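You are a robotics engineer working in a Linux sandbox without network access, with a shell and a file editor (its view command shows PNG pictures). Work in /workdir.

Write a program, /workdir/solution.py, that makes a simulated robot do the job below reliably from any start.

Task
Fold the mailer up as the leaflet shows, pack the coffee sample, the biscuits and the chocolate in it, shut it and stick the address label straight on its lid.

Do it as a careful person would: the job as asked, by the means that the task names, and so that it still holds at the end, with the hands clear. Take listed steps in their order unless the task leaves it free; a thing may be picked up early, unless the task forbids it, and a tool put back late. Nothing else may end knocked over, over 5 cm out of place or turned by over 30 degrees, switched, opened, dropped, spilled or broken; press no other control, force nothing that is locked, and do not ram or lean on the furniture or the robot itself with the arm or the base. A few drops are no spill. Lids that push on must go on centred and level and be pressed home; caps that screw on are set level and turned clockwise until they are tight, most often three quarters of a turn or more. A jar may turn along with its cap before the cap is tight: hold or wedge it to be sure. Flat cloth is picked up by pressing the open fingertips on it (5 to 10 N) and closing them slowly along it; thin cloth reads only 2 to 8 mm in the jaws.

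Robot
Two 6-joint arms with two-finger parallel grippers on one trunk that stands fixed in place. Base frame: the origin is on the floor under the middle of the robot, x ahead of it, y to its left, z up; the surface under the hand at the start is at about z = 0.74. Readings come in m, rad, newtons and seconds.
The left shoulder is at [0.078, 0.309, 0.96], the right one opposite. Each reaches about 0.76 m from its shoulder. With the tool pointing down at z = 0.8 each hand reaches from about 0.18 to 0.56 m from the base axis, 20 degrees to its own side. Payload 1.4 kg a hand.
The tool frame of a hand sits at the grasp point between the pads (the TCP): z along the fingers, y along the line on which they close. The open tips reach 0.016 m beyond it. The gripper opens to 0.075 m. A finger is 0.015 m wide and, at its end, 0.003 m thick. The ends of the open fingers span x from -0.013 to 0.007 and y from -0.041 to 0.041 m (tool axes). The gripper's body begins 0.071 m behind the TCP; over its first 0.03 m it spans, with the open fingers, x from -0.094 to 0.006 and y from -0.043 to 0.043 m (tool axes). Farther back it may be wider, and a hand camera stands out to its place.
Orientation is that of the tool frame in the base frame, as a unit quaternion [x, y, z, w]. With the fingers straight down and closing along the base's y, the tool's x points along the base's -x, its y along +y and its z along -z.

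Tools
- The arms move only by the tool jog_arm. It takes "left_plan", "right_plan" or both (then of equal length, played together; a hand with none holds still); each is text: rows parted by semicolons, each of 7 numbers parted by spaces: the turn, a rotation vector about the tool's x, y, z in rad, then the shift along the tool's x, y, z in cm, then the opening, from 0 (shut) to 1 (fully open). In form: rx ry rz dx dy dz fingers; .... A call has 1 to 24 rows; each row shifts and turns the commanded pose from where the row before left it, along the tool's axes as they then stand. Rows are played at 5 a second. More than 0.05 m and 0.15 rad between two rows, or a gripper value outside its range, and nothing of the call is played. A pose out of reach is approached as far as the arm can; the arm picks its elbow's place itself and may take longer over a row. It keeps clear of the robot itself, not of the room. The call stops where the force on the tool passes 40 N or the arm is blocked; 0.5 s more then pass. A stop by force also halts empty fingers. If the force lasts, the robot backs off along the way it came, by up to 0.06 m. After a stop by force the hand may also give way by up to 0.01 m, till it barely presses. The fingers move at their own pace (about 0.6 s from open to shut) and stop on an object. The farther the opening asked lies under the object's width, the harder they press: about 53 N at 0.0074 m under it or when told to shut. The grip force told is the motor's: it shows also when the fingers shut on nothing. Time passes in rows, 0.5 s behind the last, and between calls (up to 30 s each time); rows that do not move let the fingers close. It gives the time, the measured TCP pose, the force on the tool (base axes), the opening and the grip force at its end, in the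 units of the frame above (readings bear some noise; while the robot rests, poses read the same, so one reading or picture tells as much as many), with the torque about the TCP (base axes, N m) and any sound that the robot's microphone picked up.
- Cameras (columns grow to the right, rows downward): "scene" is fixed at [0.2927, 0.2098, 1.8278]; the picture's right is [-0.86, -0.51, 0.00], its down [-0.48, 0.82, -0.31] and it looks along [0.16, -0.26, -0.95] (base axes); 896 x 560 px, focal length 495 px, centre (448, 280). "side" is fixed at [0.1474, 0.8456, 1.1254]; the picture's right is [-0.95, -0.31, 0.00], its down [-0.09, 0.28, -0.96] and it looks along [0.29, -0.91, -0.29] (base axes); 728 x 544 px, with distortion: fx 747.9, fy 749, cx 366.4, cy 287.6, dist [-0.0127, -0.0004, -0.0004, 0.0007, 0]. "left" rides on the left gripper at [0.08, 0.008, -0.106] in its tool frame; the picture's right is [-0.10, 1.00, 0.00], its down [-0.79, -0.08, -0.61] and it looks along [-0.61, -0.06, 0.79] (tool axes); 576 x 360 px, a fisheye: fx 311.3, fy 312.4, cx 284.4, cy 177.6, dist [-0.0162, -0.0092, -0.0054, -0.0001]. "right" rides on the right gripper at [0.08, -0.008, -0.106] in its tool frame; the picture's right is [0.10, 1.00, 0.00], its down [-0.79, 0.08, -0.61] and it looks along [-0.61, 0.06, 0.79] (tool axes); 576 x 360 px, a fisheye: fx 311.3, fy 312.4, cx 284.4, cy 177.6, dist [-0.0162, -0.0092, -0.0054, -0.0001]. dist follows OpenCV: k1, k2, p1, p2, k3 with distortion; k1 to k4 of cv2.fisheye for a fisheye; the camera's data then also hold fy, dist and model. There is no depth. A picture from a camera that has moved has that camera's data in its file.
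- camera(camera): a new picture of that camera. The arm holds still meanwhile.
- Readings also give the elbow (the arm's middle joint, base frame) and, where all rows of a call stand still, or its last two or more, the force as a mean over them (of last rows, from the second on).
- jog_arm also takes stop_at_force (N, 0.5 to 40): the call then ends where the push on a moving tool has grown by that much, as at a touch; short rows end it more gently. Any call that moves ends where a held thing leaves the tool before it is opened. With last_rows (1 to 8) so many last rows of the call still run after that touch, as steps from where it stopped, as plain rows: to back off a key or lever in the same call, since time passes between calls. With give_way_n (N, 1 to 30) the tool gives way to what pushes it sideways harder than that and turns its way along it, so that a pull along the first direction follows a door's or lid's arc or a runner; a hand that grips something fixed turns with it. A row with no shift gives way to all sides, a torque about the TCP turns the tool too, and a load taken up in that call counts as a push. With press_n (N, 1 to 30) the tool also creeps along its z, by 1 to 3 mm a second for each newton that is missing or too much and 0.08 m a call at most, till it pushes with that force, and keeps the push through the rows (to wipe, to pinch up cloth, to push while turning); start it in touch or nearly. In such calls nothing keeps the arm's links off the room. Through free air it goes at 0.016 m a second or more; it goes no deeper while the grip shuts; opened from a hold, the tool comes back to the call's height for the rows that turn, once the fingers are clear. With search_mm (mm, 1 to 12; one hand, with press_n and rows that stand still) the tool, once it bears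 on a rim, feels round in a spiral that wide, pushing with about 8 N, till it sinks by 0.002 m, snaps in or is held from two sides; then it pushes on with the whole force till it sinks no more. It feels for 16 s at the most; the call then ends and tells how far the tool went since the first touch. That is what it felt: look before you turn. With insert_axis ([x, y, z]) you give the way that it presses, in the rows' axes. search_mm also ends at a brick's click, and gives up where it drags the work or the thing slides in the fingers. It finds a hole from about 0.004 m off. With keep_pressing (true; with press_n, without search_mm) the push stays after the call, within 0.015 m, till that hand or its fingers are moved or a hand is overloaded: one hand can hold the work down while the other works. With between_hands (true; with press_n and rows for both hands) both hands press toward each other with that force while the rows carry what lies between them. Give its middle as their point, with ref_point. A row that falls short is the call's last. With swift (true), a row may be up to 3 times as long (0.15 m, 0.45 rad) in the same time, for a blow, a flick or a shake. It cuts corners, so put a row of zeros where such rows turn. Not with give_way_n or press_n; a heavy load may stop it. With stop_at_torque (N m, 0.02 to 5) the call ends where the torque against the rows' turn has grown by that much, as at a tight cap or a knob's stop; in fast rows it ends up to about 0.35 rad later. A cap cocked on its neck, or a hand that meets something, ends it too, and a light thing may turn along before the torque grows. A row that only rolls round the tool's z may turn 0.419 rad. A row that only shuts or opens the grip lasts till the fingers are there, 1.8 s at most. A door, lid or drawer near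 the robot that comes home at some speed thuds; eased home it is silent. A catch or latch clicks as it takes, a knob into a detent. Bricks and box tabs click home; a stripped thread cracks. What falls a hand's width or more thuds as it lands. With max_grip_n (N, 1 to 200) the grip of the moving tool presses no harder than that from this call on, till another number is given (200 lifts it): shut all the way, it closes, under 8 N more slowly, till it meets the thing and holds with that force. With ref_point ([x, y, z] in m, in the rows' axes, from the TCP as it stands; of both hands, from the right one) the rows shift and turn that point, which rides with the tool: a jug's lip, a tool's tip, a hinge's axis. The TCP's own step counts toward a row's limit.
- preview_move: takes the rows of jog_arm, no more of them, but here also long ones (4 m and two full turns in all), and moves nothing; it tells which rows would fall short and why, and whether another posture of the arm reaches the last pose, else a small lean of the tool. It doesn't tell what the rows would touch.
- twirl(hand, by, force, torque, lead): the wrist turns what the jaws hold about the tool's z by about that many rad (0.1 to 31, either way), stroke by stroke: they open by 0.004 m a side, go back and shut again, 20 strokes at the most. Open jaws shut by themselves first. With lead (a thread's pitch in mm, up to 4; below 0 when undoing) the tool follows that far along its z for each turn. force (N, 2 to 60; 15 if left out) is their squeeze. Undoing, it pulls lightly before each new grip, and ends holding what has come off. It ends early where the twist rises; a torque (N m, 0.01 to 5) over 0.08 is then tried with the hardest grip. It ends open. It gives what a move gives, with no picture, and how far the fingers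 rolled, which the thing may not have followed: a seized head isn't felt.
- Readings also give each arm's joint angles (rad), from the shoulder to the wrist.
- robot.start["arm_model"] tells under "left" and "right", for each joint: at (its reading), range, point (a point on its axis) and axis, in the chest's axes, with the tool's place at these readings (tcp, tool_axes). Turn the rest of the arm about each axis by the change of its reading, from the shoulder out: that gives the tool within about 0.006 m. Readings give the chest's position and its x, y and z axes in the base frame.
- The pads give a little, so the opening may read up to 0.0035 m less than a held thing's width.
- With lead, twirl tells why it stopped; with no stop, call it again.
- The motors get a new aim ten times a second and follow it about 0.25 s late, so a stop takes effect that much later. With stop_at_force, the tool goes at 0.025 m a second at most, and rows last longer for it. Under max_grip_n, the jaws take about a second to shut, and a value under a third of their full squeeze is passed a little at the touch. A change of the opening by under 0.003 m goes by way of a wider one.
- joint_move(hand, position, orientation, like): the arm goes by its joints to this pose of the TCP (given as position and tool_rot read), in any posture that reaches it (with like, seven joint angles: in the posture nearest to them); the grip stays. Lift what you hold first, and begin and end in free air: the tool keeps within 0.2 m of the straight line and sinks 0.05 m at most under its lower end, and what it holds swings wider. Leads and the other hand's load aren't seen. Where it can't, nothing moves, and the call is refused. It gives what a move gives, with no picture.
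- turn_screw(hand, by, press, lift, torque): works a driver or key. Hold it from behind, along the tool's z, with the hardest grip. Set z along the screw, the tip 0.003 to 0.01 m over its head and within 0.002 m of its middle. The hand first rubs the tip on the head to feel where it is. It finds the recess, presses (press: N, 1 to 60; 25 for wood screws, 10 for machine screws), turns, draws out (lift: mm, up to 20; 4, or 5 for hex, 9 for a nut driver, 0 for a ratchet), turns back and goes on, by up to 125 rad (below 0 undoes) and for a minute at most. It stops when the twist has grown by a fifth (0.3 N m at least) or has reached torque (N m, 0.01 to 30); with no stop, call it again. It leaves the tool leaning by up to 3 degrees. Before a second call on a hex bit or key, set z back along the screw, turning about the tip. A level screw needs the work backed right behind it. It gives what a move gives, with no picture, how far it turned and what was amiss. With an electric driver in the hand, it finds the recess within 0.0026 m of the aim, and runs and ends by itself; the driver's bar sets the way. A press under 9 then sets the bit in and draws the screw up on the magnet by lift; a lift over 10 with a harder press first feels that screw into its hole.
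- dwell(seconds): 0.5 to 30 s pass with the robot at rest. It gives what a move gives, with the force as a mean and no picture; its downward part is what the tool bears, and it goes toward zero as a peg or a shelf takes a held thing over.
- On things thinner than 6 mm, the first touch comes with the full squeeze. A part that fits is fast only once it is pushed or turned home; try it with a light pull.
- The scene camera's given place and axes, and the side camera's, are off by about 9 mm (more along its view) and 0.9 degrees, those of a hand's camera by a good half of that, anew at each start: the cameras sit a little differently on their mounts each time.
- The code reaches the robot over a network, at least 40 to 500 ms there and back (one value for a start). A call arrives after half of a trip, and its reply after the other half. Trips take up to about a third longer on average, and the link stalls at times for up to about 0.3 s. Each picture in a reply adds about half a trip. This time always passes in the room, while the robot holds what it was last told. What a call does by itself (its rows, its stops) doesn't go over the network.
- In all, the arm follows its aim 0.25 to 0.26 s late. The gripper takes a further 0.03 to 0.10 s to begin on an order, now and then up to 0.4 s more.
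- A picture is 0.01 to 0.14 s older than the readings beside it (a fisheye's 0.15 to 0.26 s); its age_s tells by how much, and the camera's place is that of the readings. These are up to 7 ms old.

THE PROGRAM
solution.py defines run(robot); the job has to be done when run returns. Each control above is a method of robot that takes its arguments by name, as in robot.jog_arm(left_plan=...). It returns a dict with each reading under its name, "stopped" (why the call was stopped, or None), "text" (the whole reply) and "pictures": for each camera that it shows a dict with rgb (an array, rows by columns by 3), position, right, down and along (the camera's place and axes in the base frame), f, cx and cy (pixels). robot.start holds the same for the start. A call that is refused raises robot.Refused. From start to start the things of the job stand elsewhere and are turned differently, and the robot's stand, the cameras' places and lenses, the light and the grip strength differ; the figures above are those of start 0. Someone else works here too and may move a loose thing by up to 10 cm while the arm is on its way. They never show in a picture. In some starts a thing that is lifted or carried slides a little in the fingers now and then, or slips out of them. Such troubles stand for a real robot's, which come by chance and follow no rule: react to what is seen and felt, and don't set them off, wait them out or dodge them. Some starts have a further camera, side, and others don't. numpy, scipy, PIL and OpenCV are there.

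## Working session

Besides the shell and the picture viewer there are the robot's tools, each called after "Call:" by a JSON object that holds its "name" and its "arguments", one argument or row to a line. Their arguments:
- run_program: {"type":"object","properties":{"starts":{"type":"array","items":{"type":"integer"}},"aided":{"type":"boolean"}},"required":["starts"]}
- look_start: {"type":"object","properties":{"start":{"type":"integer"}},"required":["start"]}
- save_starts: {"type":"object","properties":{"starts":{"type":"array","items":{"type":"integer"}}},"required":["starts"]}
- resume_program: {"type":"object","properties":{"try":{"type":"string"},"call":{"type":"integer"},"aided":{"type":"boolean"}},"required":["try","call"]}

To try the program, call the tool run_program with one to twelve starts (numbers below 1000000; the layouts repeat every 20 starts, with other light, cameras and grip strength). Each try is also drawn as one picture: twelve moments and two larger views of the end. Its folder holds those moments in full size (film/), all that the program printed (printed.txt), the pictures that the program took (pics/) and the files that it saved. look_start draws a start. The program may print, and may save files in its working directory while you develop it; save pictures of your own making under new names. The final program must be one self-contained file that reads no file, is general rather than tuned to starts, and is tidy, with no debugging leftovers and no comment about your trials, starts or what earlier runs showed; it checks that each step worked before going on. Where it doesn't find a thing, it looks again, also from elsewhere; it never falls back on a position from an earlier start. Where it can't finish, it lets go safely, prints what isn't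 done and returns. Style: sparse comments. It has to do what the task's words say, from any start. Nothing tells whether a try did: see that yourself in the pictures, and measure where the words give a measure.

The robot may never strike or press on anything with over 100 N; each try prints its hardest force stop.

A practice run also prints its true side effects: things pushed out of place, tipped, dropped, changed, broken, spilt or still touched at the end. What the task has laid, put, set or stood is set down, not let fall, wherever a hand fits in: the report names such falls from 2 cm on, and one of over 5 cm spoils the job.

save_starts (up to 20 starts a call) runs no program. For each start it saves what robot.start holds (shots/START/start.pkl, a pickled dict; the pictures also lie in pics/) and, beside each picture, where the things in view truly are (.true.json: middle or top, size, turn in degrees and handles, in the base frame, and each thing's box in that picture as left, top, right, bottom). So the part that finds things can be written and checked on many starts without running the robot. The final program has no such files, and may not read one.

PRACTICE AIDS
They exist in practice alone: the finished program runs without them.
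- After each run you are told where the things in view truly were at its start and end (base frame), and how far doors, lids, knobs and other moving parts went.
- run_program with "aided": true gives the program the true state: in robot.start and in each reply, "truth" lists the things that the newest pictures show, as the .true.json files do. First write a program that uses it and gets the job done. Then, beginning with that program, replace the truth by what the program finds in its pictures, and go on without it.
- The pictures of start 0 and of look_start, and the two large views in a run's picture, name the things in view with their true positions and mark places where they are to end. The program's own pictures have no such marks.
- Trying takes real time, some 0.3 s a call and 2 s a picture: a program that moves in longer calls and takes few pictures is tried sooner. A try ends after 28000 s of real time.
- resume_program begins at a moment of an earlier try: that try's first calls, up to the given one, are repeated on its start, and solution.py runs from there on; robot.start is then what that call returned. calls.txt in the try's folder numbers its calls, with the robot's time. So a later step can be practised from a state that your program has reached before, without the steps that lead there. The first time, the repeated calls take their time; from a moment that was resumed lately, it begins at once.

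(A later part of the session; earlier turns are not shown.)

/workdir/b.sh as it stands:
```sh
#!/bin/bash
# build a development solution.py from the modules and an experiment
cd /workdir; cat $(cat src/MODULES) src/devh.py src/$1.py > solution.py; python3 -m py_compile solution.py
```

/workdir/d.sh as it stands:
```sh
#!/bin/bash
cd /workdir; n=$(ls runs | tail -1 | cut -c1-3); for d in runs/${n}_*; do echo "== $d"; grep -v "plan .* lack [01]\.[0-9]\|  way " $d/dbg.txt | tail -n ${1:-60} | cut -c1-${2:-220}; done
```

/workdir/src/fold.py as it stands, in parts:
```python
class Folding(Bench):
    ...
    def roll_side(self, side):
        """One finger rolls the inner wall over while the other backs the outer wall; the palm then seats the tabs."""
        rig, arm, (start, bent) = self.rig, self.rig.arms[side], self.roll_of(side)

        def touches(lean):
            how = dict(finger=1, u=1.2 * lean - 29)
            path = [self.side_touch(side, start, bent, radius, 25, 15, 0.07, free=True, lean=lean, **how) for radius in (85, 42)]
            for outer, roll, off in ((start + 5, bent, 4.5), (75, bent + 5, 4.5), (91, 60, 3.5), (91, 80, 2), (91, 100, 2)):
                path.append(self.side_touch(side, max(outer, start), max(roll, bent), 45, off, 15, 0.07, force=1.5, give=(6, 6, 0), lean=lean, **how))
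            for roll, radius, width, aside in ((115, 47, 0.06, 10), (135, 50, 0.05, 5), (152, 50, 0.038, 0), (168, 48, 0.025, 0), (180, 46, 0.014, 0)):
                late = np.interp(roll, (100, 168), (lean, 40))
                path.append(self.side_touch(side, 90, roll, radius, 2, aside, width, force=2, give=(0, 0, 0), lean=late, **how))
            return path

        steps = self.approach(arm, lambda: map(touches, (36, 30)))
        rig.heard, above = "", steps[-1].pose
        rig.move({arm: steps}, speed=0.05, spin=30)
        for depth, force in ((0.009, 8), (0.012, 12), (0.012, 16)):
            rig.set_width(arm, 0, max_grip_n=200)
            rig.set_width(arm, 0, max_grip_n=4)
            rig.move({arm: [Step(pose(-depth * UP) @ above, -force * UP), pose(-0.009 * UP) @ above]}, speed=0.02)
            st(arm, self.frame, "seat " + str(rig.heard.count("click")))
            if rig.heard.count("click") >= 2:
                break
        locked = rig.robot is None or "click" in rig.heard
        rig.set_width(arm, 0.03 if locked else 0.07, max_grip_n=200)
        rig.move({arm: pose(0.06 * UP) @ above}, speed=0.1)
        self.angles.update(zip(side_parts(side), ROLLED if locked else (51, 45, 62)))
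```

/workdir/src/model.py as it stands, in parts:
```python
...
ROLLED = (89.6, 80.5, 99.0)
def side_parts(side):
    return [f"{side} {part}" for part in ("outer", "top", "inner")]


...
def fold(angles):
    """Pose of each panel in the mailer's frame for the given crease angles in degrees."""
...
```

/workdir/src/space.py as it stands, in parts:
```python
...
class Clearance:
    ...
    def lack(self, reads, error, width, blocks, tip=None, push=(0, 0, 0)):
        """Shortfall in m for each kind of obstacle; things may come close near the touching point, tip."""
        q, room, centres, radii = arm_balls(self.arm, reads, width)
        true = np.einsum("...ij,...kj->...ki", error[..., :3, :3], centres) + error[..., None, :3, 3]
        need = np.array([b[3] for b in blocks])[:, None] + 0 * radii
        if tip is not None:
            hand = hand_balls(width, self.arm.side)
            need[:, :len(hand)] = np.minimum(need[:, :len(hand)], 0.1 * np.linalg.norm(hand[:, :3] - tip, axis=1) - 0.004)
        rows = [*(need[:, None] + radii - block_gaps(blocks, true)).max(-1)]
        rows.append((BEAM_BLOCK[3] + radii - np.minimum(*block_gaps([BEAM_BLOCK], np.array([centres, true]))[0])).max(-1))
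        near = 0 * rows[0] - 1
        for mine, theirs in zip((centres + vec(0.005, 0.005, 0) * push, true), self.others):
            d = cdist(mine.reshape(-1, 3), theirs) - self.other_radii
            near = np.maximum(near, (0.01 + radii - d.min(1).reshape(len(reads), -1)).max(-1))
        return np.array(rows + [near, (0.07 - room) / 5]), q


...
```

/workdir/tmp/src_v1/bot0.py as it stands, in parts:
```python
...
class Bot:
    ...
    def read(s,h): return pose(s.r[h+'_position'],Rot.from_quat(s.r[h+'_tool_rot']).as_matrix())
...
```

```bash
cd /workdir; cat src/see.py src/track.py src/calib.py
```

```text
def on_table(x, y, yaw, height=HALF):
    return pose((x, y, TABLE + height), rz(yaw))


def heading(d):
    return np.degrees(np.arctan2(d[1], d[0]))


def rectangle(a, b):
    return np.array([(-a, -b), (a, -b), (a, b), (-a, b)]) / 2


def corners(size):
    return np.array([(*p, z * size[2] / 2) for z in (-1, 1) for p in rectangle(*size[:2])])


def sample(image, px):
    shape = px.shape[:-1]
    px = px.astype(np.float32).reshape(shape[0], -1, 2)
    out = cv2.remap(image, px[..., 0], px[..., 1], cv2.INTER_LINEAR, borderMode=cv2.BORDER_CONSTANT, borderValue=np.nan)
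    return out.reshape(shape)


def grid(lo, hi, step, z):
    a, b = np.meshgrid(np.arange(lo[0], hi[0], step), np.arange(lo[1], hi[1], step), indexing="ij")
    return np.stack([a, b, 0 * a + z], -1)


def ramp(x, zero, one):
    return np.clip((x - zero) / (one - zero), -1, 1)


class View(Camera):
    """A picture with its colours taken relative to the table top's, and the robot blanked out."""

    def prepare(self, balls):
        f = cv2.GaussianBlur(self.rgb.astype(np.float32), (0, 0), 0.7) + 4
        hidden = np.zeros(f.shape[:2], np.uint8)
        local = apply(inv(self.T), balls[:, :3])
        for p, r in zip(local, balls[:, 3]):
            far = np.linalg.norm(p)
            if p[2] > 0.3 * far and far > 1.5 * r:
                ring = p + r * np.array([rot(p, a) for a in range(0, 360, 45)]) @ unit(np.cross(p, (1, 0, 0)))
                cv2.fillConvexPoly(hidden, cv2.convexHull(self.pixels(ring).round().astype(np.int32)), 1)
        f[cv2.dilate(hidden, np.ones((7, 7), np.uint8)) > 0] = np.nan
        maps = np.log([f[..., 0] / f[..., 1], f[..., 1] / f[..., 2], f.mean(2)])
        table = np.array([sample(m, self.project(grid((0.2, -0.6), (0.75, 0.5), 0.01, TABLE))).ravel() for m in maps])
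        table = table[:, np.isfinite(table[2])]
        wood = np.median(table[:, table[2] >= np.percentile(table[2], 30)], 1) if table.size else np.nanmedian(maps, (1, 2))
        self.red, self.yellow, self.light = maps - wood[:, None, None]
        dark = cv2.morphologyEx((self.light < -0.95).astype(np.uint8), cv2.MORPH_OPEN, np.ones((4, 4), np.uint8))
        self.brown = np.where(cv2.dilate(dark, np.ones((7, 7), np.uint8)) > 0, np.nan, self.red + self.yellow).astype(np.float32)

    def evidence(self, name):
        """From -1 to 1: how much each pixel looks like the named thing."""
        red, yellow, light = self.red, self.yellow, self.light
        if name == "card":
            return ramp(self.brown, 0.13, 0.21)
        if name == "coffee sample":
            return ramp(red - yellow, 0.22, 0.45)
        if name == "biscuits":
            return ramp(np.maximum(red + 0.25, yellow + 0.19), 0, -0.13)
        if name == "chocolate":
            return np.minimum(ramp(yellow - 2.3 * np.abs(red), 0.06, 0.25), ramp(yellow, 0.2, 0.4))
        if name == "board":
            return np.where(np.abs(red) + np.abs(yellow) > 0.55, 0, ramp(red + yellow, -0.12, -0.2)) + 0 * red
        return np.minimum(ramp(red + yellow, -0.07, -0.15), ramp(light, *((-0.1, 0.1) if name == "label" else (-0.6, -0.4))))

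    def match(self, image, faces, z, centre, span, yaws, step, rim=4):
        """The place and score of the best match of a shape, given as convex sets of points about the height z."""
        size = int(max(np.linalg.norm(face, axis=1).max() for face in faces) * 1.6 / step) + rim
        lo, hi = vec(*centre) - span - size * step, vec(*centre) + span + size * step
        top = np.nan_to_num(sample(image.astype(np.float32), self.project(grid(lo, hi, step, z))))
        eye, best = self.T[:3, 3] - vec(*centre, z), (None, -np.inf)
        for yaw in yaws:
            mask = np.zeros((2 * size + 1,) * 2, np.uint8)
            for face in faces:
                p = face @ rz(yaw).T
                flat = eye[:2] + (p - eye)[:, :2] * eye[2] / np.maximum(eye[2] - p[:, 2:], 0.01)
                cv2.fillConvexPoly(mask, cv2.convexHull(np.round(flat[:, ::-1] / step + size).astype(np.int32)), 1)
            template = (2.0 * mask - cv2.dilate(mask, np.ones((2 * rim + 1,) * 2, np.uint8))).astype(np.float32)
            score = cv2.matchTemplate(top, template, cv2.TM_CCORR) / np.abs(template).sum()
            i, j = np.unravel_index(score.argmax(), score.shape)
            if score[i, j] > best[1]:
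                best = pose((*(lo + step * vec(i + size, j + size)), z), rz(yaw)), score[i, j]
        return best


def find_steps(image, px, n, reach, signed=True, cap=0.3):
    """Where, within reach along n, the image falls most clearly; and by how much (nan where it is hidden)."""
    s = np.arange(-reach - 4, reach + 4.1, 0.5)
    profile = sample(image, px[:, None] + s[None, :, None] * n[:, None])
    total, bad = np.nan_to_num(profile).cumsum(1), np.isnan(profile).cumsum(1)
    fall = (2 * total[:, 7:-8] - total[:, :-15] - total[:, 14:-1]) / 7
    fall = np.where(bad[:, 14:-1] > bad[:, :-15], -1, np.where(np.reshape(signed, (-1, 1)), fall, np.abs(fall)))
    at, rows = s[7:-8] + 0.25, np.arange(len(px))
    best = np.argmax(np.minimum(fall, cap) * (1 - 0.3 * (at / (reach + 1)) ** 2), 1)
    near = np.clip(best[:, None] + np.arange(-3, 4), 0, len(at) - 1)
    peak = np.maximum(fall[rows[:, None], near] - 0.7 * fall[rows, best][:, None], 0) + 1e-9
    shift = (peak * at[near]).sum(1) / peak.sum(1)
    return px + shift[:, None] * n, np.where(fall[:, len(at) // 2] == -1, np.nan, fall[rows, best])


def fit_edges(match, x, sigma, reaches):
    """Fits x so that predicted edges lie on seen ones; match(x, reach) gives the misses as a function of x.

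    Returns x, its information matrix, and how many edge points agree of how many are in view."""
    prior, x, sigma = np.array(x, float), np.array(x, float), np.array(sigma, float)
    for reach in reaches:
        misses, seen = match(x, reach)
        r = misses(x)
        J = np.array([(misses(x + d) - r) * 100 for d in np.diag(sigma) / 100]).T
        z = np.zeros(len(x))
        for scale in np.geomspace(reach, max(0.6, reach / 6), 6):
            w = 0.3 / (1 + ((r + J @ z) / scale) ** 2) ** 2 / max(1, reach / 6) ** 2
            H = (J * w[:, None]).T @ J
            z = -np.linalg.solve(H + np.eye(len(x)), J.T @ (w * r) + (x - prior) / sigma)
        x = x + z * sigma
    return x, H / np.outer(sigma, sigma), int((np.abs(misses(x)) < 1.5).sum()), seen


def fit_solid(view, image, frame, size, reaches, sigma=(0.01, 0.01, 0, 0, 0, 0.15), within=np.eye(4)):
    """The frame of a flat cuboid whose outline the image shows, and the share of the outline that agrees."""
    free = np.flatnonzero(sigma)

    def placed(x):
        return frame @ twist(np.eye(6)[free].T @ x)

    def match(x, reach):
        T, ends = placed(x), apply(within, corners(size))
        local = apply(inv(view.T) @ T, ends)
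        flat = local @ Rot.align_vectors([UP], [local.mean(0)])[0].as_matrix().T
        ends = ends[cv2.convexHull((1000 * flat[:, :2] / flat[:, 2:]).astype(np.float32), returnPoints=False)[:, 0]]
        lines = [np.linspace(a, b, int(np.linalg.norm(b - a) / 0.003))[1:-1] for a, b in zip(ends, np.roll(ends, -1, 0))]
        points = np.concatenate([line[:-1] for line in lines])
        px = view.project(apply(T, points))
        t = view.project(apply(T, np.concatenate([line[1:] for line in lines]))) - px
        n = np.c_[t[:, 1], -t[:, 0]] / np.linalg.norm(t, axis=1, keepdims=True)
        target, strength = find_steps(image.astype(np.float32), px, n, reach, cap=1.2)
        good = np.nan_to_num(strength) > 0.35
        return lambda x: dot(view.project(apply(placed(x), points)) - target, n)[good], np.isfinite(strength).sum()

    x, _, agree, seen = fit_edges(match, np.zeros(len(free)), np.array(sigma)[free], reaches)
    return placed(x), agree / max(seen, 40)


def spread(view, point, length):
    """A round kernel whose radius is a length at a point."""
    r = int(length * view.f[0] / np.linalg.norm(view.T[:3, 3] - point)) + 1
    return cv2.getStructuringElement(cv2.MORPH_ELLIPSE, (2 * r + 1,) * 2)


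def find_solid(view, image, size, z, centre, span, yaws):
    """The frame of a cuboid with its middle at the height z, or None."""
    kernel = spread(view, (*centre, z), 0.004)
    filled = cv2.morphologyEx(np.nan_to_num(image), cv2.MORPH_CLOSE, kernel)
    frame, score = view.match(filled, [corners(size)], z, centre, vec(*span), yaws, 0.004, rim=2)
    if score < 0.35:
        return None
    frame, share = fit_solid(view, image, frame, size, np.maximum(len(kernel) * vec(1, 0.7, 0.4, 0.25), 2).round())
    note("     solid", float(score), share) if VERBOSE else None
    return frame if share + score > 1.1 else None


def find_pack(view, name, bottom, centre=(0.5, 0.0), span=(0.33, 0.62)):
    colour, z = view.evidence(name), bottom + PACKS[name][2] / 2
    near = cv2.dilate((colour > 0.5).astype(np.uint8), spread(view, (*centre, z), 0.03))
    image = np.where(near, np.maximum(colour, view.evidence("label")), colour)
    return find_solid(view, image, PACKS[name], z, centre, span, range(0, 180, 6))


def find_label(view, centre=(0.5, 0.0), span=(0.22, 0.68)):
    """The label on its dark feeder, with its x from the free end to the far one."""
    z = TABLE + FEEDER[2]
    near = cv2.dilate((view.light < -0.7).astype(np.uint8), spread(view, (*centre, z), 0.035))
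    frame = find_solid(view, np.where(near, view.evidence("label"), -1), LABEL, z, centre, span, range(-75, 76, 5))
    if frame is not None:
        around = [(0.055 + 0.02 * k, 0.01 * j, 0) for k in range(2) for j in range(-4, 5)]
        around += [(0.01 * k, s * 0.043, 0) for k in range(5) for s in (-1, 1)]
        if np.mean(sample(view.light, view.project(apply(frame, around))) < -0.6) > 0.6:
            return frame


def find_leaflet(view):
    """The frame of the leaning sheet, found by its print and then by its pale edge."""
    frame = pose((0.65, 0, TABLE))
    kernel = spread(view, frame[:3, 3], 0.03)
    light, tint = np.nan_to_num(view.light), np.nan_to_num(view.red + view.yellow)
    ground = cv2.morphologyEx(light, cv2.MORPH_CLOSE, kernel)
    pale = -cv2.morphologyEx(cv2.medianBlur(tint, 5), cv2.MORPH_OPEN, kernel)
    ink = (ground - light > 0.3) & (pale > 0.08) & (np.abs(view.red - 0.7 * view.yellow) < 0.2)
    inked = cv2.morphologyEx(ink.astype(np.uint8), cv2.MORPH_CLOSE, kernel)
    image = (2.0 * inked - 1 + ramp(pale, 0.08, 0.14)) / 2
    for span in ((0.2, 0.45), (0.05, 0.05)):
        frame, score = view.match(image, [apply(LEANING, corners(LEAFLET))], TABLE, frame[:2, 3], vec(*span), range(-45, 46, 3), 0.005, rim=5)
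    frame, share = fit_solid(view, 8 * pale, frame, LEAFLET, (16, 10, 6, 4), (0.03, 0.03, 0, 0, 0, 0.15), LEANING)
    note("     leaflet", float(score), share) if VERBOSE else None
    return frame if score + share > 0.6 else None


def find_clutter(view):
    """Outlines of large coloured things on the table."""
    lo, step = vec(0.2, -0.8), 0.005
    top = sample(np.abs(view.red - 0.7 * view.yellow), view.project(grid(lo, (0.85, 0.8), step, TABLE + 0.02)))
    mask = cv2.morphologyEx((top > 0.3).astype(np.uint8), cv2.MORPH_OPEN, np.ones((9, 9), np.uint8))
    ways = np.array([rz(a)[:2, 0] for a in range(0, 360, 45)])
    for contour in cv2.findContours(mask, cv2.RETR_EXTERNAL, cv2.CHAIN_APPROX_SIMPLE)[0]:
        if cv2.contourArea(contour) * step ** 2 > 0.009:
            reach = (ways @ (lo + step * contour[:, 0, ::-1]).T).max(1) + 0.005
            yield np.array([np.linalg.solve(ways[[k - 1, k]], reach[[k - 1, k]]) for k in range(8)])


def find_mailer(view, angles, near, span, turn):
    """The mailer's frame by a search for its outline, or None."""
    faces = [apply(T, np.c_[pts, 0 * pts[:, 0]]) for T, (_, _, _, pts) in zip(fold(angles), PANELS.values())]
    yaws = heading(near[:3, 0]) + np.arange(-turn, turn + 1, 3)
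    frame, score = view.match(view.evidence("card"), faces, TABLE + HALF, near[:2, 3], vec(*span), yaws, 0.005)
    return frame if score > 0.2 else None


def card_edges(view, T, placed, reach):
    """The rim points that a camera at T sees as edges, where the picture shows them, and how clearly."""
    M, P = placed[RIM_PANEL, :3, :3], rim_points(placed)
    along, out = np.einsum("nij,nj->ni", M, np.cross(UP, RIM_OUT)), np.einsum("nij,nj->ni", M, RIM_OUT)
    px, ahead, outside, above = view.project(P + 0.001 * np.array([0 * P, along, out, M[:, :, 2]]), T)
    n = (ahead - px)[:, ::-1] * (1, -1) / (np.linalg.norm(ahead - px, axis=1, keepdims=True) + 1e-9)
    n *= np.sign(dot(outside - px, n) + 1e-12)[:, None]
    local = RIM + HALF * np.sign(dot(above - px, n))[:, None] * UP
    px = view.project(rim_points(placed, RIM_PANEL, local), T)
    k = np.flatnonzero((px > 3).all(1) & (px < vec(*view.light.shape[::-1]) - 4).all(1) & (apply(inv(T), P)[:, 2] > 0.01))
    if len(k):
        k = k[np.isfinite(sample(view.light, px[k]))]
    if not len(k):
        return k, local[k], n[k], px[k], np.zeros(0), np.zeros(0)
    beyond = px[k] + vec(1.5, 4, min(reach, 12))[:, None, None] * n[k]
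    depth, first = (a.reshape(3, -1) for a in cast(placed, T[:3, 3], view.rays(beyond.reshape(-1, 2)) @ T[:3, :3].T))
    free = (first < 0).all(0)
    behind = depth - np.linalg.norm(P[k] - T[:3, 3], axis=1)
    inner = (first[0] == first[1]) & (first[0] >= 0) & (behind[:2] > 0.008).all(0) & (dot(M[k, :, 2], placed[first[0], :3, 2]) ** 2 < 0.8)
    target, strength = find_steps(view.brown, px[k], n[k], reach)
    shade, contrast = find_steps(view.light, px[k], n[k], reach, signed=False)
    target, strength = np.where(free[:, None], target, shade), np.where(free, strength / 0.08, contrast / 0.12)
    use = (free | inner) & np.isfinite(strength)
    k = k[use]
    return k, local[k], n[k], target[use], strength[use], dot(target[use] - px[k], n[k])


def fit_card(views, state, x, sigma, reaches):
    """Fits x, where state(x) gives the cameras' poses in the mailer's frame and the crease angles."""
    def match(x, reach):
        cams, angles = state(x)
        found = [card_edges(view, T, fold(angles), reach) for view, T in zip(views, cams)]

        def misses(x):
            cams, angles = state(x)
            placed, r = fold(angles), []
            for view, T, (k, local, n, target, strength, _) in zip(views, cams, found):
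                r.append(dot(view.project(rim_points(placed, RIM_PANEL[k], local), T) - target, n)[strength > 1])
            return np.concatenate(r)

        return misses, sum(len(f[0]) for f in found)

    return fit_edges(match, x, sigma, reaches)


def agreement(views, frame, angles):
    """Grows with each predicted edge point that the pictures show, and falls with each that they do not."""
    total, placed = 0, fold(angles)
    for view in views:
        reach = 5 if view.hand else 2
        _, _, _, _, strength, miss = card_edges(view, inv(frame) @ view.T, placed, reach)
        total += (np.clip(strength - 0.3, 0, 1) * (1 - 0.5 * (miss / reach) ** 2) - 0.55).sum()
    return total


def shapes(part):
    """The states that a part of the mailer may be found in."""
    if part in SIDES:
        rolls = ((0, 0, 0), (15, 0, 0), (30, 10, 0), (42, 30, 2), (50, 44, 2), (60, 44, 2), (50, 44, 30), (51, 45, 62), (68, 62, 80), ROLLED)
        return [dict(zip(side_parts(part), roll)) for roll in rolls]
    return [{part: a} for a in range(0, 113, 8)]


def track(views, frame, angles, parts):
    """The mailer's frame and crease angles after the given parts may have moved; corrects the views' poses too."""
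    def refine(frame, angles, names, reaches):
        hands = [view for view in views if view.hand]

        def state(x):
            T = frame @ pose((*x[:2], 0), rz(x[2]))
            cams = {view: view.T @ twist(x[3 + 6 * k:]) for k, view in enumerate(hands)}
            bent = {**angles, **dict(zip(names, x[3 + 6 * len(hands):]))}
            return [inv(T) @ cams.get(view, view.T) for view in views], bent, T

        sigma = [0.006, 0.006, 2] + ([0.0015] * 3 + [0.007] * 3) * len(hands) + [8] * len(names)
        x = np.r_[np.zeros(3 + 6 * len(hands)), [angles[name] for name in names]]
        x, _, agree, seen = fit_card(views, lambda x: state(x)[:2], x, sigma, reaches)
        return *state(x)[::-1], agree, seen

    found = find_mailer(views[0], angles, frame, (0.13, 0.13), 39)
    tries = [refine(start, angles, [], (12, 7, 4)) for start in (frame, found) if start is frame or start is not None and distance(start, frame) > 0.008]
    frame, _, cams, _, _ = max(tries, key=lambda t: t[3])
    told = [view.T for view in views]
    for view, T in zip(views, cams):
        view.T = frame @ T
    for part in parts:
        angles = max(({**angles, **shape} for shape in [{}] + shapes(part)), key=lambda a: agreement(views, frame, a))
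    for view, T in zip(views, told):
        view.T = T
    frame, angles, cams, agree, seen = refine(frame, angles, [name for part in parts for name in shapes(part)[0]], (8, 5, 3))
    for view, T in zip(views, cams):
        view.T = frame @ T
    return frame, angles, agree, seen


def locate_camera(view, frame, loose):
    """The camera's pose in the flat blank's frame and its covariance, or None."""
    best = None
    for turn in (0, -6, 6, -12, 12) if loose else (0,):
        guess = inv(frame) @ view.T
        guess[:3, :3] = rz(turn) @ guess[:3, :3]
        reaches = (36, 30, 24, 16, 10, 6, 4, 3) if loose else (16, 10, 6, 4, 3)
        x, info, agree, seen = fit_card([view], lambda x: ([guess @ twist(x)], {}), np.zeros(6), [0.02] * 3 + [0.06] * 3, reaches)
        if agree > max(100, 0.8 * seen):
            floor = np.diag([0.0005] * 3 + [0.002] * 3) ** 2
            best = guess @ twist(x), 0.3 * np.linalg.inv(info + np.eye(6)) + floor
            break
    return best


def tip_points(width):
    return np.array([(0.0055, s * (width / 2 + 0.0012), 0.016) for s in (-1, 1)])


def find_tips(view):
    """Pixels of the two open fingertips in a hand's own picture, or None against a dark ground."""
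    out = []
    for guess in view.project(apply(view.tool, tip_points(view.width)), view.told):
        x0, y0 = int(guess[0]) - 30, int(guess[1]) - 34
        roi = view.rgb[y0:y0 + 68, x0:x0 + 60].max(2).astype(np.float32)
        roi = cv2.resize(roi, None, fx=4, fy=4, interpolation=cv2.INTER_CUBIC)
        lo, hi = np.percentile(roi, (3, 55))
        _, label, stats, _ = cv2.connectedComponentsWithStats((roi < (lo + hi) / 2).astype(np.uint8))
        ys, xs = np.nonzero(label == 1 + np.argmax(stats[1:, 4]))
        end = xs[(ys >= ys.min() + 8) & (ys < ys.min() + 20)]
        if hi < 2.2 * lo or ys.min() < 4 or not len(end) or np.ptp(end) > 56:
            return None
        out.append((x0 + (end.mean() + 0.5) / 4 - 0.5, y0 + ys.min() / 4 - 0.5))
    return np.array(out)


def adjust(rig, frame, sights):
    """Fits both arms, the scene camera and the blank's place to all sights of the blank so far."""
    n = len(CAL_SIGMA)
    part = {"left": slice(0, n), "right": slice(n, 2 * n), None: slice(2 * n, 2 * n + 6)}
    sigma = np.r_[CAL_SIGMA, CAL_SIGMA, 0.006, 0.006, 0.012, [0.01] * 3]
    x = np.r_[rig.left.cal, rig.right.cal, rig.scene_cal, frame[:2, 3], heading(frame[:3, 0])]
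    whiten = [np.linalg.inv(np.linalg.cholesky(cov)) for _, _, cov in sights]
    tips = {}
    for view, _, _ in sights:
        if view.hand and view.tips is not None:
            tips.setdefault(view.hand, (view, []))[1].append(view.tips)

    def residuals(x):
        blank, r = on_table(*x[-3:]), [x[:-3] / sigma]
        for (view, seen, _), W in zip(sights, whiten):
            D = inv(blank @ seen) @ rig.placed(view, x[part[view.hand]])
            r.append(W @ np.r_[D[:3, 3], rotvec(D[:3, :3])])
        for hand, (view, found) in tips.items():
            px = view.project(apply(view.tool, tip_points(view.width)), view.told @ twist(x[part[hand]][12:18]))
            r.append((px - np.median(found, 0)).ravel() / 0.7)
        return np.concatenate(r)

    scale = np.r_[sigma, 0.02, 0.02, 2.0]
    for _ in range(3):
        r = residuals(x)
        J = np.array([(residuals(x + d) - r) * 1000 for d in np.diag(scale) / 1000]).T
        x = x - scale * np.linalg.lstsq(J, r, rcond=None)[0]
    rig.left.cal, rig.right.cal, rig.scene_cal = x[part["left"]], x[part["right"]], x[part[None]]
    return on_table(*x[-3:]), np.sqrt(np.mean(residuals(x)[len(sigma):] ** 2))


def parked(arm):
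    return pose((0.27, arm.side * 0.4, 0.99), tool(arm.side * 10))


def calibration_poses(arm, frame):
    """Varied poses from which the hand's camera sees the blank."""
    centre, base = apply(frame, (0.02, 0, 0)), arm.chain.point[0]
    poses = []
    for ahead, aside, height, lean, swing, roll in (
            (0.0, 0.03, 0.17, 15, 0, 0), (0.03, 0.09, 0.10, 5, 25, -25), (0.02, -0.01, 0.11, 40, -10, 10),
            (-0.01, 0.05, 0.12, 25, 35, 55), (0.05, 0.06, 0.12, 30, -30, -60), (0.0, 0.02, 0.09, 12, 0, 0)):
        p = centre + vec(ahead, arm.side * aside, height)
        p[0] = max(p[0], 0.31)
        heading = np.degrees(np.arctan2(p[1] - base[1], p[0] - base[0])) + arm.side * swing
        for _ in range(12):
            T = pose(p, tool(heading - arm.side * roll, lean, heading))
            if arm.room(T) > 0.15:
                poses.append(T)
                break
            p = p + 0.015 * unit(np.r_[base[:2] - p[:2], 0])
    return poses


def calibrate(rig):
    """Uses the flat blank as a target to learn where the hands and cameras truly are."""
    for _ in range(3):
        rig.move({a: Step(parked(a), width=OPEN) for a in rig.arms.values()})
        view = rig.look()
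        frame = find_mailer(view, {}, on_table(0.4, -0.05, 0), (0.22, 0.4), 60)
        sight = None if frame is None else locate_camera(view, frame, False)
        if sight is None:
            continue
        sights = [(view, *sight)]
        frame, _ = adjust(rig, frame, sights)
        for arm in rig.arms.values():
            for T in calibration_poses(arm, frame):
                rig.move({arm: T})
                view = rig.look(arm)
                view.tips = find_tips(view)
                sight = locate_camera(view, frame, sum(v.hand == arm.name for v, _, _ in sights) < 3)
                if sight is not None:
                    sights.append((view, *sight))
                    frame, misfit = adjust(rig, frame, sights)
            rig.move({arm: parked(arm)})
        counts = [sum(v.hand == arm.name for v, _, _ in sights) for arm in rig.arms.values()]
        note("calibration", counts, misfit)
        if min(counts) >= 4 and misfit < 2.0:
            return frame
    raise Failed("the flat mailer could not be found and measured")
```

```bash
cd /workdir; cat src/x2.py; ./b.sh x2 && time V=1 OMP_NUM_THREADS=1 python3 fake.py 17 > tmp/f17.txt 2>&1; grep -v "  plan" tmp/f17.txt | cut -c1-150 | head -90; tail -30 tmp/f17.txt | cut -c1-150
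```

```text
def main(robot):
    begin(robot).do_all()
=== start 17
     solid 0.73 1.00
     solid 0.63 0.71
     leaflet 0.24 0.58
 chose fold_back_ear 0 left left lack 0.0
 chose swing_back_wall 0 left left 50 lack 0.0
 chose swing_back_wall 0 left left 78 lack 0.0
 chose swing_back_wall 0 left left 97 lack 0.0
 chose fold_back 0 (0.341 -0.033 -11) lack 0.0
 chose swing_back_wall 0 left left 50 lack 0.0
 chose swing_back_wall 0 left left 78 lack 0.0
 chose swing_back_wall 0 left left 97 lack 0.0
 chose take_side 0 left left (0.375 -0.035 0) lack 0.0
 chose take_side 0 left left (0.375 -0.035 0) lack 0.0
 chose fold_front 1 (0.375 -0.035 0) left lack 0.4
 chose take_side 0 left left (0.375 -0.035 0) lack 0.0
 chose take_side 0 left left (0.335 -0.035 0) lack 0.0
 chose fold_side 0 (0.335 -0.035 0) right lack 0.0
 chose take_side 0 left left (0.335 -0.035 0) lack 0.0
 chose fold_side 0 (0.335 -0.035 0) left lack 0.0
   option 0 0 the left hand has no room (front)
   option 1 15 the left hand has no room (front)
   option 2 30 the left hand has no room (front)
   option 0 coffee sample left False the left hand has no room (front)
   option 0 0 the left hand has no room (front)
   option 2 30 the left hand has no room (front)
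 chose room 1 15 lack 5.1
   option 1 biscuits left False the left hand has no room (table)
   option 0 0 the left hand has no room (right top)
   option 2 30 the left hand has no room (front)
 chose room 1 15 lack 2.6
   option 2 chocolate left False the left hand has no room (table)
   option 0 0 the left hand has no room (right top)
   option 2 30 the left hand has no room (front)
 chose room 1 15 lack 2.6
   option 3 chocolate left True the left hand has no room (table)
   option 0 0 the right hand has no room (reach)
   option 1 15 the right hand has no room (reach)
   option 2 30 the right hand has no room (reach)
   option 4 coffee sample right False the right hand has no room (reach)
   option 0 0 the right hand has no room (reach)
   option 1 15 the right hand has no room (reach)
   option 2 30 the right hand has no room (reach)
   option 5 biscuits right False the right hand has no room (reach)
   option 0 0 the right hand has no room (reach)
   option 1 15 the right hand has no room (reach)
   option 2 30 the right hand has no room (reach)
   option 6 chocolate right False the right hand has no room (reach)
   option 0 (0.335 -0.035 0) the right hand has no room (reach)
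   option 0 0 the left hand has no room (front)
   option 1 15 the left hand has no room (front)
   option 2 30 the left hand has no room (front)
   option 0 coffee sample left False the left hand has no room (front)
   option 0 0 the left hand has no room (front)
   option 2 30 the left hand has no room (front)
 chose room 1 15 lack 5.1
   option 1 biscuits left False the left hand has no room (table)
   option 0 0 the left hand has no room (right top)
   option 2 30 the left hand has no room (front)
 chose room 1 15 lack 2.6
   option 2 chocolate left False the left hand has no room (table)
   option 0 0 the left hand has no room (right top)
   option 2 30 the left hand has no room (front)
 chose room 1 15 lack 2.6
   option 3 chocolate left True the left hand has no room (table)
   option 0 0 the right hand has no room (reach)
   option 1 15 the right hand has no room (reach)
   option 2 30 the right hand has no room (reach)
   option 4 coffee sample right False the right hand has no room (reach)
   option 0 0 the right hand has no room (reach)
   option 1 15 the right hand has no room (reach)
   option 2 30 the right hand has no room (reach)
   option 5 biscuits right False the right hand has no room (reach)
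   option 0 0 the right hand has no room (reach)
   option 1 15 the right hand has no room (reach)
   option 2 30 the right hand has no room (reach)
   option 6 chocolate right False the right hand has no room (reach)
   option 1 (0.345 -0.035 0) the right hand has no room (reach)
 chose take_side 0 left left (0.345 -0.035 -9) lack 0.0
   option 0 0 the left hand has no room (front)
   option 1 15 the left hand has no room (tuck)
   option 2 30 the left hand has no room (front)
   option 0 coffee sample left False the left hand has no room (front)
   option 0 0 the left hand has no room (front)
   option 1 15 the left hand has no room (tuck)
   option 2 30 the left hand has no room (front)
   option 1 biscuits left False the left hand has no room (front)
   option 0 0 the left hand has no room (front)
   option 1 15 the left hand has no room (tuck)
   option 2 30 the left hand has no room (front)
  plan room choose left lack 6.3 tuck choice 0
   option 1 15 the left hand has no room (tuck)
  plan room choose left lack 0.0  choice 0
  plan room choose left lack 7.6 front choice 0
   option 2 30 the left hand has no room (front)
   option 3 chocolate left True the left hand has no room (front)
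  plan room choose right lack 451.9 reach choice 1
   option 0 0 the right hand has no room (reach)
  plan room choose right lack 483.8 reach choice 0
   option 1 15 the right hand has no room (reach)
  plan room choose right lack 380.6 reach choice 0
   option 2 30 the right hand has no room (reach)
   option 4 coffee sample right False the right hand has no room (reach)
  plan room choose right lack 354.9 reach choice 1
   option 0 0 the right hand has no room (reach)
  plan room choose right lack 393.1 reach choice 0
   option 1 15 the right hand has no room (reach)
  plan room choose right lack 270.8 reach choice 0
   option 2 30 the right hand has no room (reach)
   option 5 biscuits right False the right hand has no room (reach)
  plan room choose right lack 260.1 reach choice 1
   option 0 0 the right hand has no room (reach)
  plan room choose right lack 297.7 reach choice 0
   option 1 15 the right hand has no room (reach)
  plan room choose right lack 177.1 reach choice 0
   option 2 30 the right hand has no room (reach)
   option 6 chocolate right False the right hand has no room (reach)
   option 29 (0.345 0.015 0) the right hand has no room (reach)
FAILED the right hand has no room (reach) ['do_all', 'pack', 'stow', 'room', 'plan']
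robot time 349 s, 152 calls, 98 pics, cpu 152 s
real	2m34.173s
user	2m21.687s
sys	0m8.891s
```

```bash
cd /workdir; python3 - <<'E'
import re
p='src/space.py'; s=open(p).read()
s=s.replace("""            need[:, :len(hand)] = np.minimum(need[:, :len(hand)], 0.1 * np.linalg.norm(hand[:, :3] - tip, axis=1) - 0.004)
""","""            close = np.r_[0.1 * np.linalg.norm(hand[:, :3] - tip, axis=1) - 0.004, [-0.005] * len(self.arm.load)]
            need[:, :len(close)] = np.minimum(need[:, :len(close)], close)
""")
open(p,'w').write(s)
p='src/fold.py'; s=open(p).read()
s=s.replace("""        self.angles.update(zip(side_parts(side), ROLLED if locked else (51, 45, 62)))
""","""        self.angles.update(zip(side_parts(side), ROLLED if locked else (51, 45, 62)))
        self.angles.update(dict(front=86, back=85) if locked else {})
""")
open(p,'w').write(s)
E
./b.sh x2 && time V=1 OMP_NUM_THREADS=1 timeout 500 python3 fake.py 17 > tmp/f17.txt 2>&1; grep -v "  plan" tmp/f17.txt | cut -c1-150 | tail -n +18| head -70; tail -3 tmp/f17.txt | cut -c1-150
```

```text
 chose fold_side 0 (0.335 -0.035 0) right lack 0.0
 chose take_side 0 left left (0.335 -0.035 0) lack 0.0
 chose fold_side 0 (0.335 -0.035 0) left lack 0.0
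   option 0 0 the left hand has no room (right top)
 chose room 1 15 lack 0.5
 chose stow 0 coffee sample left False lack 0.3
   option 0 0 the left hand has no room (right top)
 chose room 1 15 lack 0.5
 chose stow 0 coffee sample left False lack 0.3
   option 0 0 the left hand has no room (right top)
 chose room 1 15 lack 0.5
 chose room 0 0 lack 0.0
 chose stow 0 biscuits left False lack 0.0
 chose room 0 0 lack 0.0
 chose stow 0 biscuits left False lack 0.0
 chose room 0 0 lack 0.0
 chose room 0 0 lack 0.0
 chose stow 0 chocolate left False lack 0.0
 chose room 0 0 lack 0.0
 chose stow 0 chocolate left False lack 0.0
 chose room 0 0 lack 0.0
 chose pack 0 (0.335 -0.035 0) lack 0.3
   option 0 0 the left hand has no room (right top)
 chose room 1 15 lack 0.5
 chose stow 0 coffee sample left False lack 0.3
   option 0 0 the left hand has no room (right top)
 chose room 1 15 lack 0.5
 chose stow 0 coffee sample left False lack 0.3
   option 0 0 the left hand has no room (right top)
 chose room 1 15 lack 0.5
 chose room 0 0 lack 0.0
 chose stow 0 biscuits left False lack 0.0
 chose room 0 0 lack 0.0
 chose stow 0 biscuits left False lack 0.0
 chose room 0 0 lack 0.0
 chose room 0 0 lack 0.0
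 chose stow 0 chocolate left False lack 0.0
 chose room 0 0 lack 0.0
 chose stow 0 chocolate left False lack 0.0
 chose room 0 0 lack 0.0
 chose bend_tuck 0 left lack 0.0
 chose shut_lid 0 left lack 0.0
 chose square_up 0 left lack 0.0
   option 0 right 60 0 90 the right hand has no room (beam)
   option 1 right 60 0 -90 the right hand has no room (reach)
 chose smooth_label 0 left lack 1.9
 chose transfer_label 2 right 52 0 90 lack 2.3
 chose smooth_label 0 left lack 1.9
 chose finish 0 (0.335 -0.035 0) lack 1.9
 chose bend_tuck 0 left lack 0.0
 chose shut_lid 0 left lack 0.0
 chose square_up 0 left lack 0.0
   option 0 right 60 0 90 the right hand has no room (beam)
   option 1 right 60 0 -90 the right hand has no room (reach)
 chose smooth_label 0 left lack 1.9
 chose transfer_label 2 right 52 0 90 lack 2.3
   label miss [-0.  0. -0.] [0. 0. 0.]
 chose smooth_label 0 left lack 1.9
robot time 634 s, 267 calls, 158 pics, cpu 117 s
  plan smooth_label perform left lack 0.0  choice 0
  plan smooth_label perform right lack 1.9 other arm choice 2
robot time 634 s, 267 calls, 158 pics, cpu 117 s
real	1m58.681s
user	1m38.358s
sys	0m20.177s
```

```bash
cd /workdir; (OMP_NUM_THREADS=1 nice -n 19 python3 fake.py 0 1 2 3 4 5 6 7 8 9 10 11 12 13 14 15 16 18 19 > tmp/fall.txt 2>&1 &) ; sleep 2
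```

```text
(no output)
```

Call:
{"name": "run_program", "arguments": {
  "starts": [17],
  "aided": true
}}

```text
start 17: the program ran to its end; ended at 256 s after 231 calls; force stops 0; side effects: gift box back is still touched; picture: runs/075_start17/film.png
truly, at the start (base frame, m): mailer middle [0.341, -0.033, 0.741], turned -101.0 degrees; coffee sample middle [0.593, 0.288, 0.756], turned 88.0 degrees; mailer inside top [0.345, -0.034, 0.743], turned -101.0 degrees; biscuits middle [0.499, 0.302, 0.756], turned 79.0 degrees; chocolate middle [0.407, 0.305, 0.756], turned 87.0 degrees; address label middle [0.436, -0.362, 0.815], turned -101.0 degrees; mailer right outer wall middle [0.317, -0.16, 0.741], turned to -0.0 degrees (shut 90.0, open 0.0); mailer right wall top middle [0.309, -0.198, 0.741], turned to 0.0 degrees (shut 90.0, open 0.0); mailer right front ear middle [0.228, -0.13, 0.741], turned to -0.0 degrees (shut 90.0, open 0.0); mailer right back ear middle [0.41, -0.165, 0.741], turned to 0.0 degrees (shut 90.0, open 0.0); mailer front wall middle [0.249, -0.015, 0.741], turned to 0.0 degrees (shut 90.0, open 0.0); mailer back wall middle [0.434, -0.051, 0.741], turned to -0.0 degrees (shut 90.0, open 0.0); mailer right inner wall middle [0.302, -0.235, 0.741], turned to 0.0 degrees (shut 90.0, open 0.0); mailer right lid wing middle [0.504, -0.176, 0.741], turned to 0.0 degrees (shut 90.0, open 0.0); mailer left outer wall middle [0.366, 0.093, 0.741], turned to -0.0 degrees (shut 90.0, open 0.0); mailer lid middle [0.525, -0.069, 0.741], turned to -0.0 degrees (shut 90.0, open 0.0)
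truly, at the end (base frame, m): mailer middle [0.338, -0.035, 0.742], turned -99.0 degrees; coffee sample middle [0.593, 0.288, 0.756], turned 88.0 degrees; mailer inside top [0.342, -0.035, 0.743], turned -99.0 degrees; biscuits middle [0.499, 0.302, 0.756], turned 79.0 degrees; chocolate middle [0.407, 0.305, 0.756], turned 87.0 degrees; address label middle [0.436, -0.362, 0.815], turned -101.0 degrees; mailer back wall middle [0.432, -0.049, 0.741], turned to 0.0 degrees (shut 90.0, open 0.0); mailer left back ear middle [0.445, 0.046, 0.767], turned to 76.7 degrees (shut 90.0, open 0.0); mailer right back ear middle [0.412, -0.164, 0.742], turned to 0.2 degrees (shut 90.0, open 0.0); mailer lid middle [0.523, -0.064, 0.742], turned to 0.1 degrees (shut 90.0, open 0.0); mailer left outer wall middle [0.358, 0.093, 0.742], turned to 0.0 degrees (shut 90.0, open 0.0); mailer right lid wing middle [0.506, -0.171, 0.742], turned to 0.4 degrees (shut 90.0, open 0.0); mailer right outer wall middle [0.318, -0.162, 0.742], turned to 0.0 degrees (shut 90.0, open 0.0); mailer left wall top middle [0.364, 0.131, 0.742], turned to -0.0 degrees (shut 90.0, open 0.0); mailer left lid wing middle [0.54, 0.043, 0.742], turned to 0.1 degrees (shut 90.0, open 0.0); mailer left inner wall middle [0.37, 0.169, 0.742], turned to -0.0 degrees (shut 90.0, open 0.0)
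truly, parts that move: mailer right outer wall turns from 90 (shut) to 0 (open) degrees: -0 at the start, -0 to -0 on the way, 0 at the end; mailer right wall top turns from 90 (shut) to 0 (open) degrees: 0 at the start, 0 to 0 on the way, -0 at the end; mailer right front ear turns from 90 (shut) to 0 (open) degrees: -0 at the start, -0 to -0 on the way, -0 at the end; mailer right back ear turns from 90 (shut) to 0 (open) degrees: 0 at the start, 0 to 0.2 on the way, 0.2 at the end; mailer front wall turns from 90 (shut) to 0 (open) degrees: 0 at the start, 0 to 0 on the way, 0 at the end; mailer back wall turns from 90 (shut) to 0 (open) degrees: -0 at the start, -0.1 to 0.1 on the way, 0 at the end; mailer right inner wall turns from 90 (shut) to 0 (open) degrees: 0 at the start, 0 to 0 on the way, 0 at the end; mailer right lid wing turns from 90 (shut) to 0 (open) degrees: 0 at the start, 0 to 0.4 on the way, 0.4 at the end
CRASH
```

```bash
cd /workdir; ./d.sh 60 220; cat tmp/fall.txt | tail
```

```text
== runs/075_start17
[43] calibration [6, 6] 1.00
[44] CHECKPOINT cal t=80 real=166 pics=14
[47]  chose fold_back_ear 0 left left lack 0.0
[70]  see (0.327 -0.032 -11) err [-0.2  0. ] -0.1 521/557
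[81]  see (0.326 -0.032 -11) err [-0.3  0.2] -0.1 483/518 Lbear=23/23
[108]  see (0.326 -0.032 -11) err [-0.3  0. ] -0.1 667/687
[118]  see (0.326 -0.032 -11) err [-0.3  0. ] -0.1 596/657 Lbear=97/97
[118] CHECKPOINT fold_back_ear_left_left t=162 real=372 pics=29
[118]  chose fold_back 0 (0.345 -0.030 0) lack 0.0
[118]  chose take_side 0 left left (0.345 -0.030 0) lack 0.0
[136]   gripped left 2.10
[155]  see (0.325 -0.033 -10) err [-0.2  0.8] 0.0 534/573 Lbear=97/82
[155]  chose take_side 0 left left (0.345 -0.030 0) lack 0.0
[177]   gripped left 2.00
[196]  see (0.324 -0.033 -10) err [0.  0.7] -0.4 490/510 Lbear=82/77
[196]  chose take_side 0 left left (0.345 -0.030 0) lack 0.0
[212]   gripped left 2.20
[231]  see (0.323 -0.033 -9) err [-0.4  0.3] -0.2 489/518
[231] olution.py", line 1438, in fold_up
    self.perform(Folding.fold_back, ((T,) for T in self.places(0.345, -0.03, 0)))
    ~~~~~~~~~~~~^^^^^^^^^^^^^^^^^^^^^^^^^^^^^^^^^^^^^^^^^^^^^^^^^^^^^^^^^^^^^^^^^
  File "solution.py", line 1264, in perform
    return task(self, *self.choose(task, options))
  File "solution.py", line 2115, in g
    r = f(self, *a)
  File "solution.py", line 1460, in fold_back
    self.bring(place)
    ~~~~~~~~~~^^^^^^^
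  File "solution.py", line 1434, in bring
    self.until(lambda: distance(self.frame, place) < 0.012, slide, "the mailer could not be moved", ["back"] * (self.angles["back"] > 10))
    ~~~~~~~~~~^^^^^^^^^^^^^^^^^^^^^^^^^^^^^^^^^^^^^^^^^^^^^^^^^^^^^^^^^^^^^^^^^^^^^^^^^^^^^^^^^^^^^^^^^^^^^^^^^^^^^^^^^^^^^^^^^^^^^^^^^^^^
  File "solution.py", line 1283, in until
    raise Failed(f"{what} ({why})")
sol.Failed: the mailer could not be moved (it did not take)

[231] END real=649 pics=38
 chose fold_back_ear 0 left left lack 0.9
 chose fold_back 0 (0.345 -0.080 0) lack 0.0
 chose take_side 0 left left (0.345 -0.080 0) lack 0.0
 chose swing_back_wall 0 left left 50 lack 0.0
 chose swing_back_wall 0 left left 78 lack 0.0
 chose swing_back_wall 0 left left 97 lack 0.0
 chose fold_front 3 (0.375 -0.085 0) left lack 3.2
 chose take_side 0 left left (0.375 -0.085 0) lack 0.0
  plan work fold_over right lack 2.6 lid choice 1
 chose fold_side 0 (0.375 -0.085 0) right lack 0.0
```

```bash
cd /workdir; sed -n 128,156p runs/075_start17/calls.txt | cut -c1-220; grep -n "def slide" -A22 tmp/src_v1/*.py | cut -c1-200 | head -50
```

```text
128 182.8 s jog_arm
129 183.1 s preview_move
130 184.4 s jog_arm
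131 184.7 s preview_move
132 185.7 s jog_arm
133 185.9 s preview_move
134 186.9 s jog_arm
135 187.1 s preview_move
136 188.3 s jog_arm
137 188.6 s preview_move
138 190.0 s jog_arm
139 190.2 s preview_move
140 191.2 s jog_arm
141 191.5 s preview_move
142 192.5 s jog_arm
143 192.8 s preview_move
144 193.7 s jog_arm
145 194.0 s preview_move
146 195.0 s jog_arm
147 195.3 s preview_move
148 196.2 s jog_arm
149 196.5 s preview_move
150 197.7 s jog_arm
151 197.9 s preview_move
152 199.3 s jog_arm
153 199.6 s camera
154 200.2 s camera
155 200.7 s camera
156 202.6 s preview_move
```

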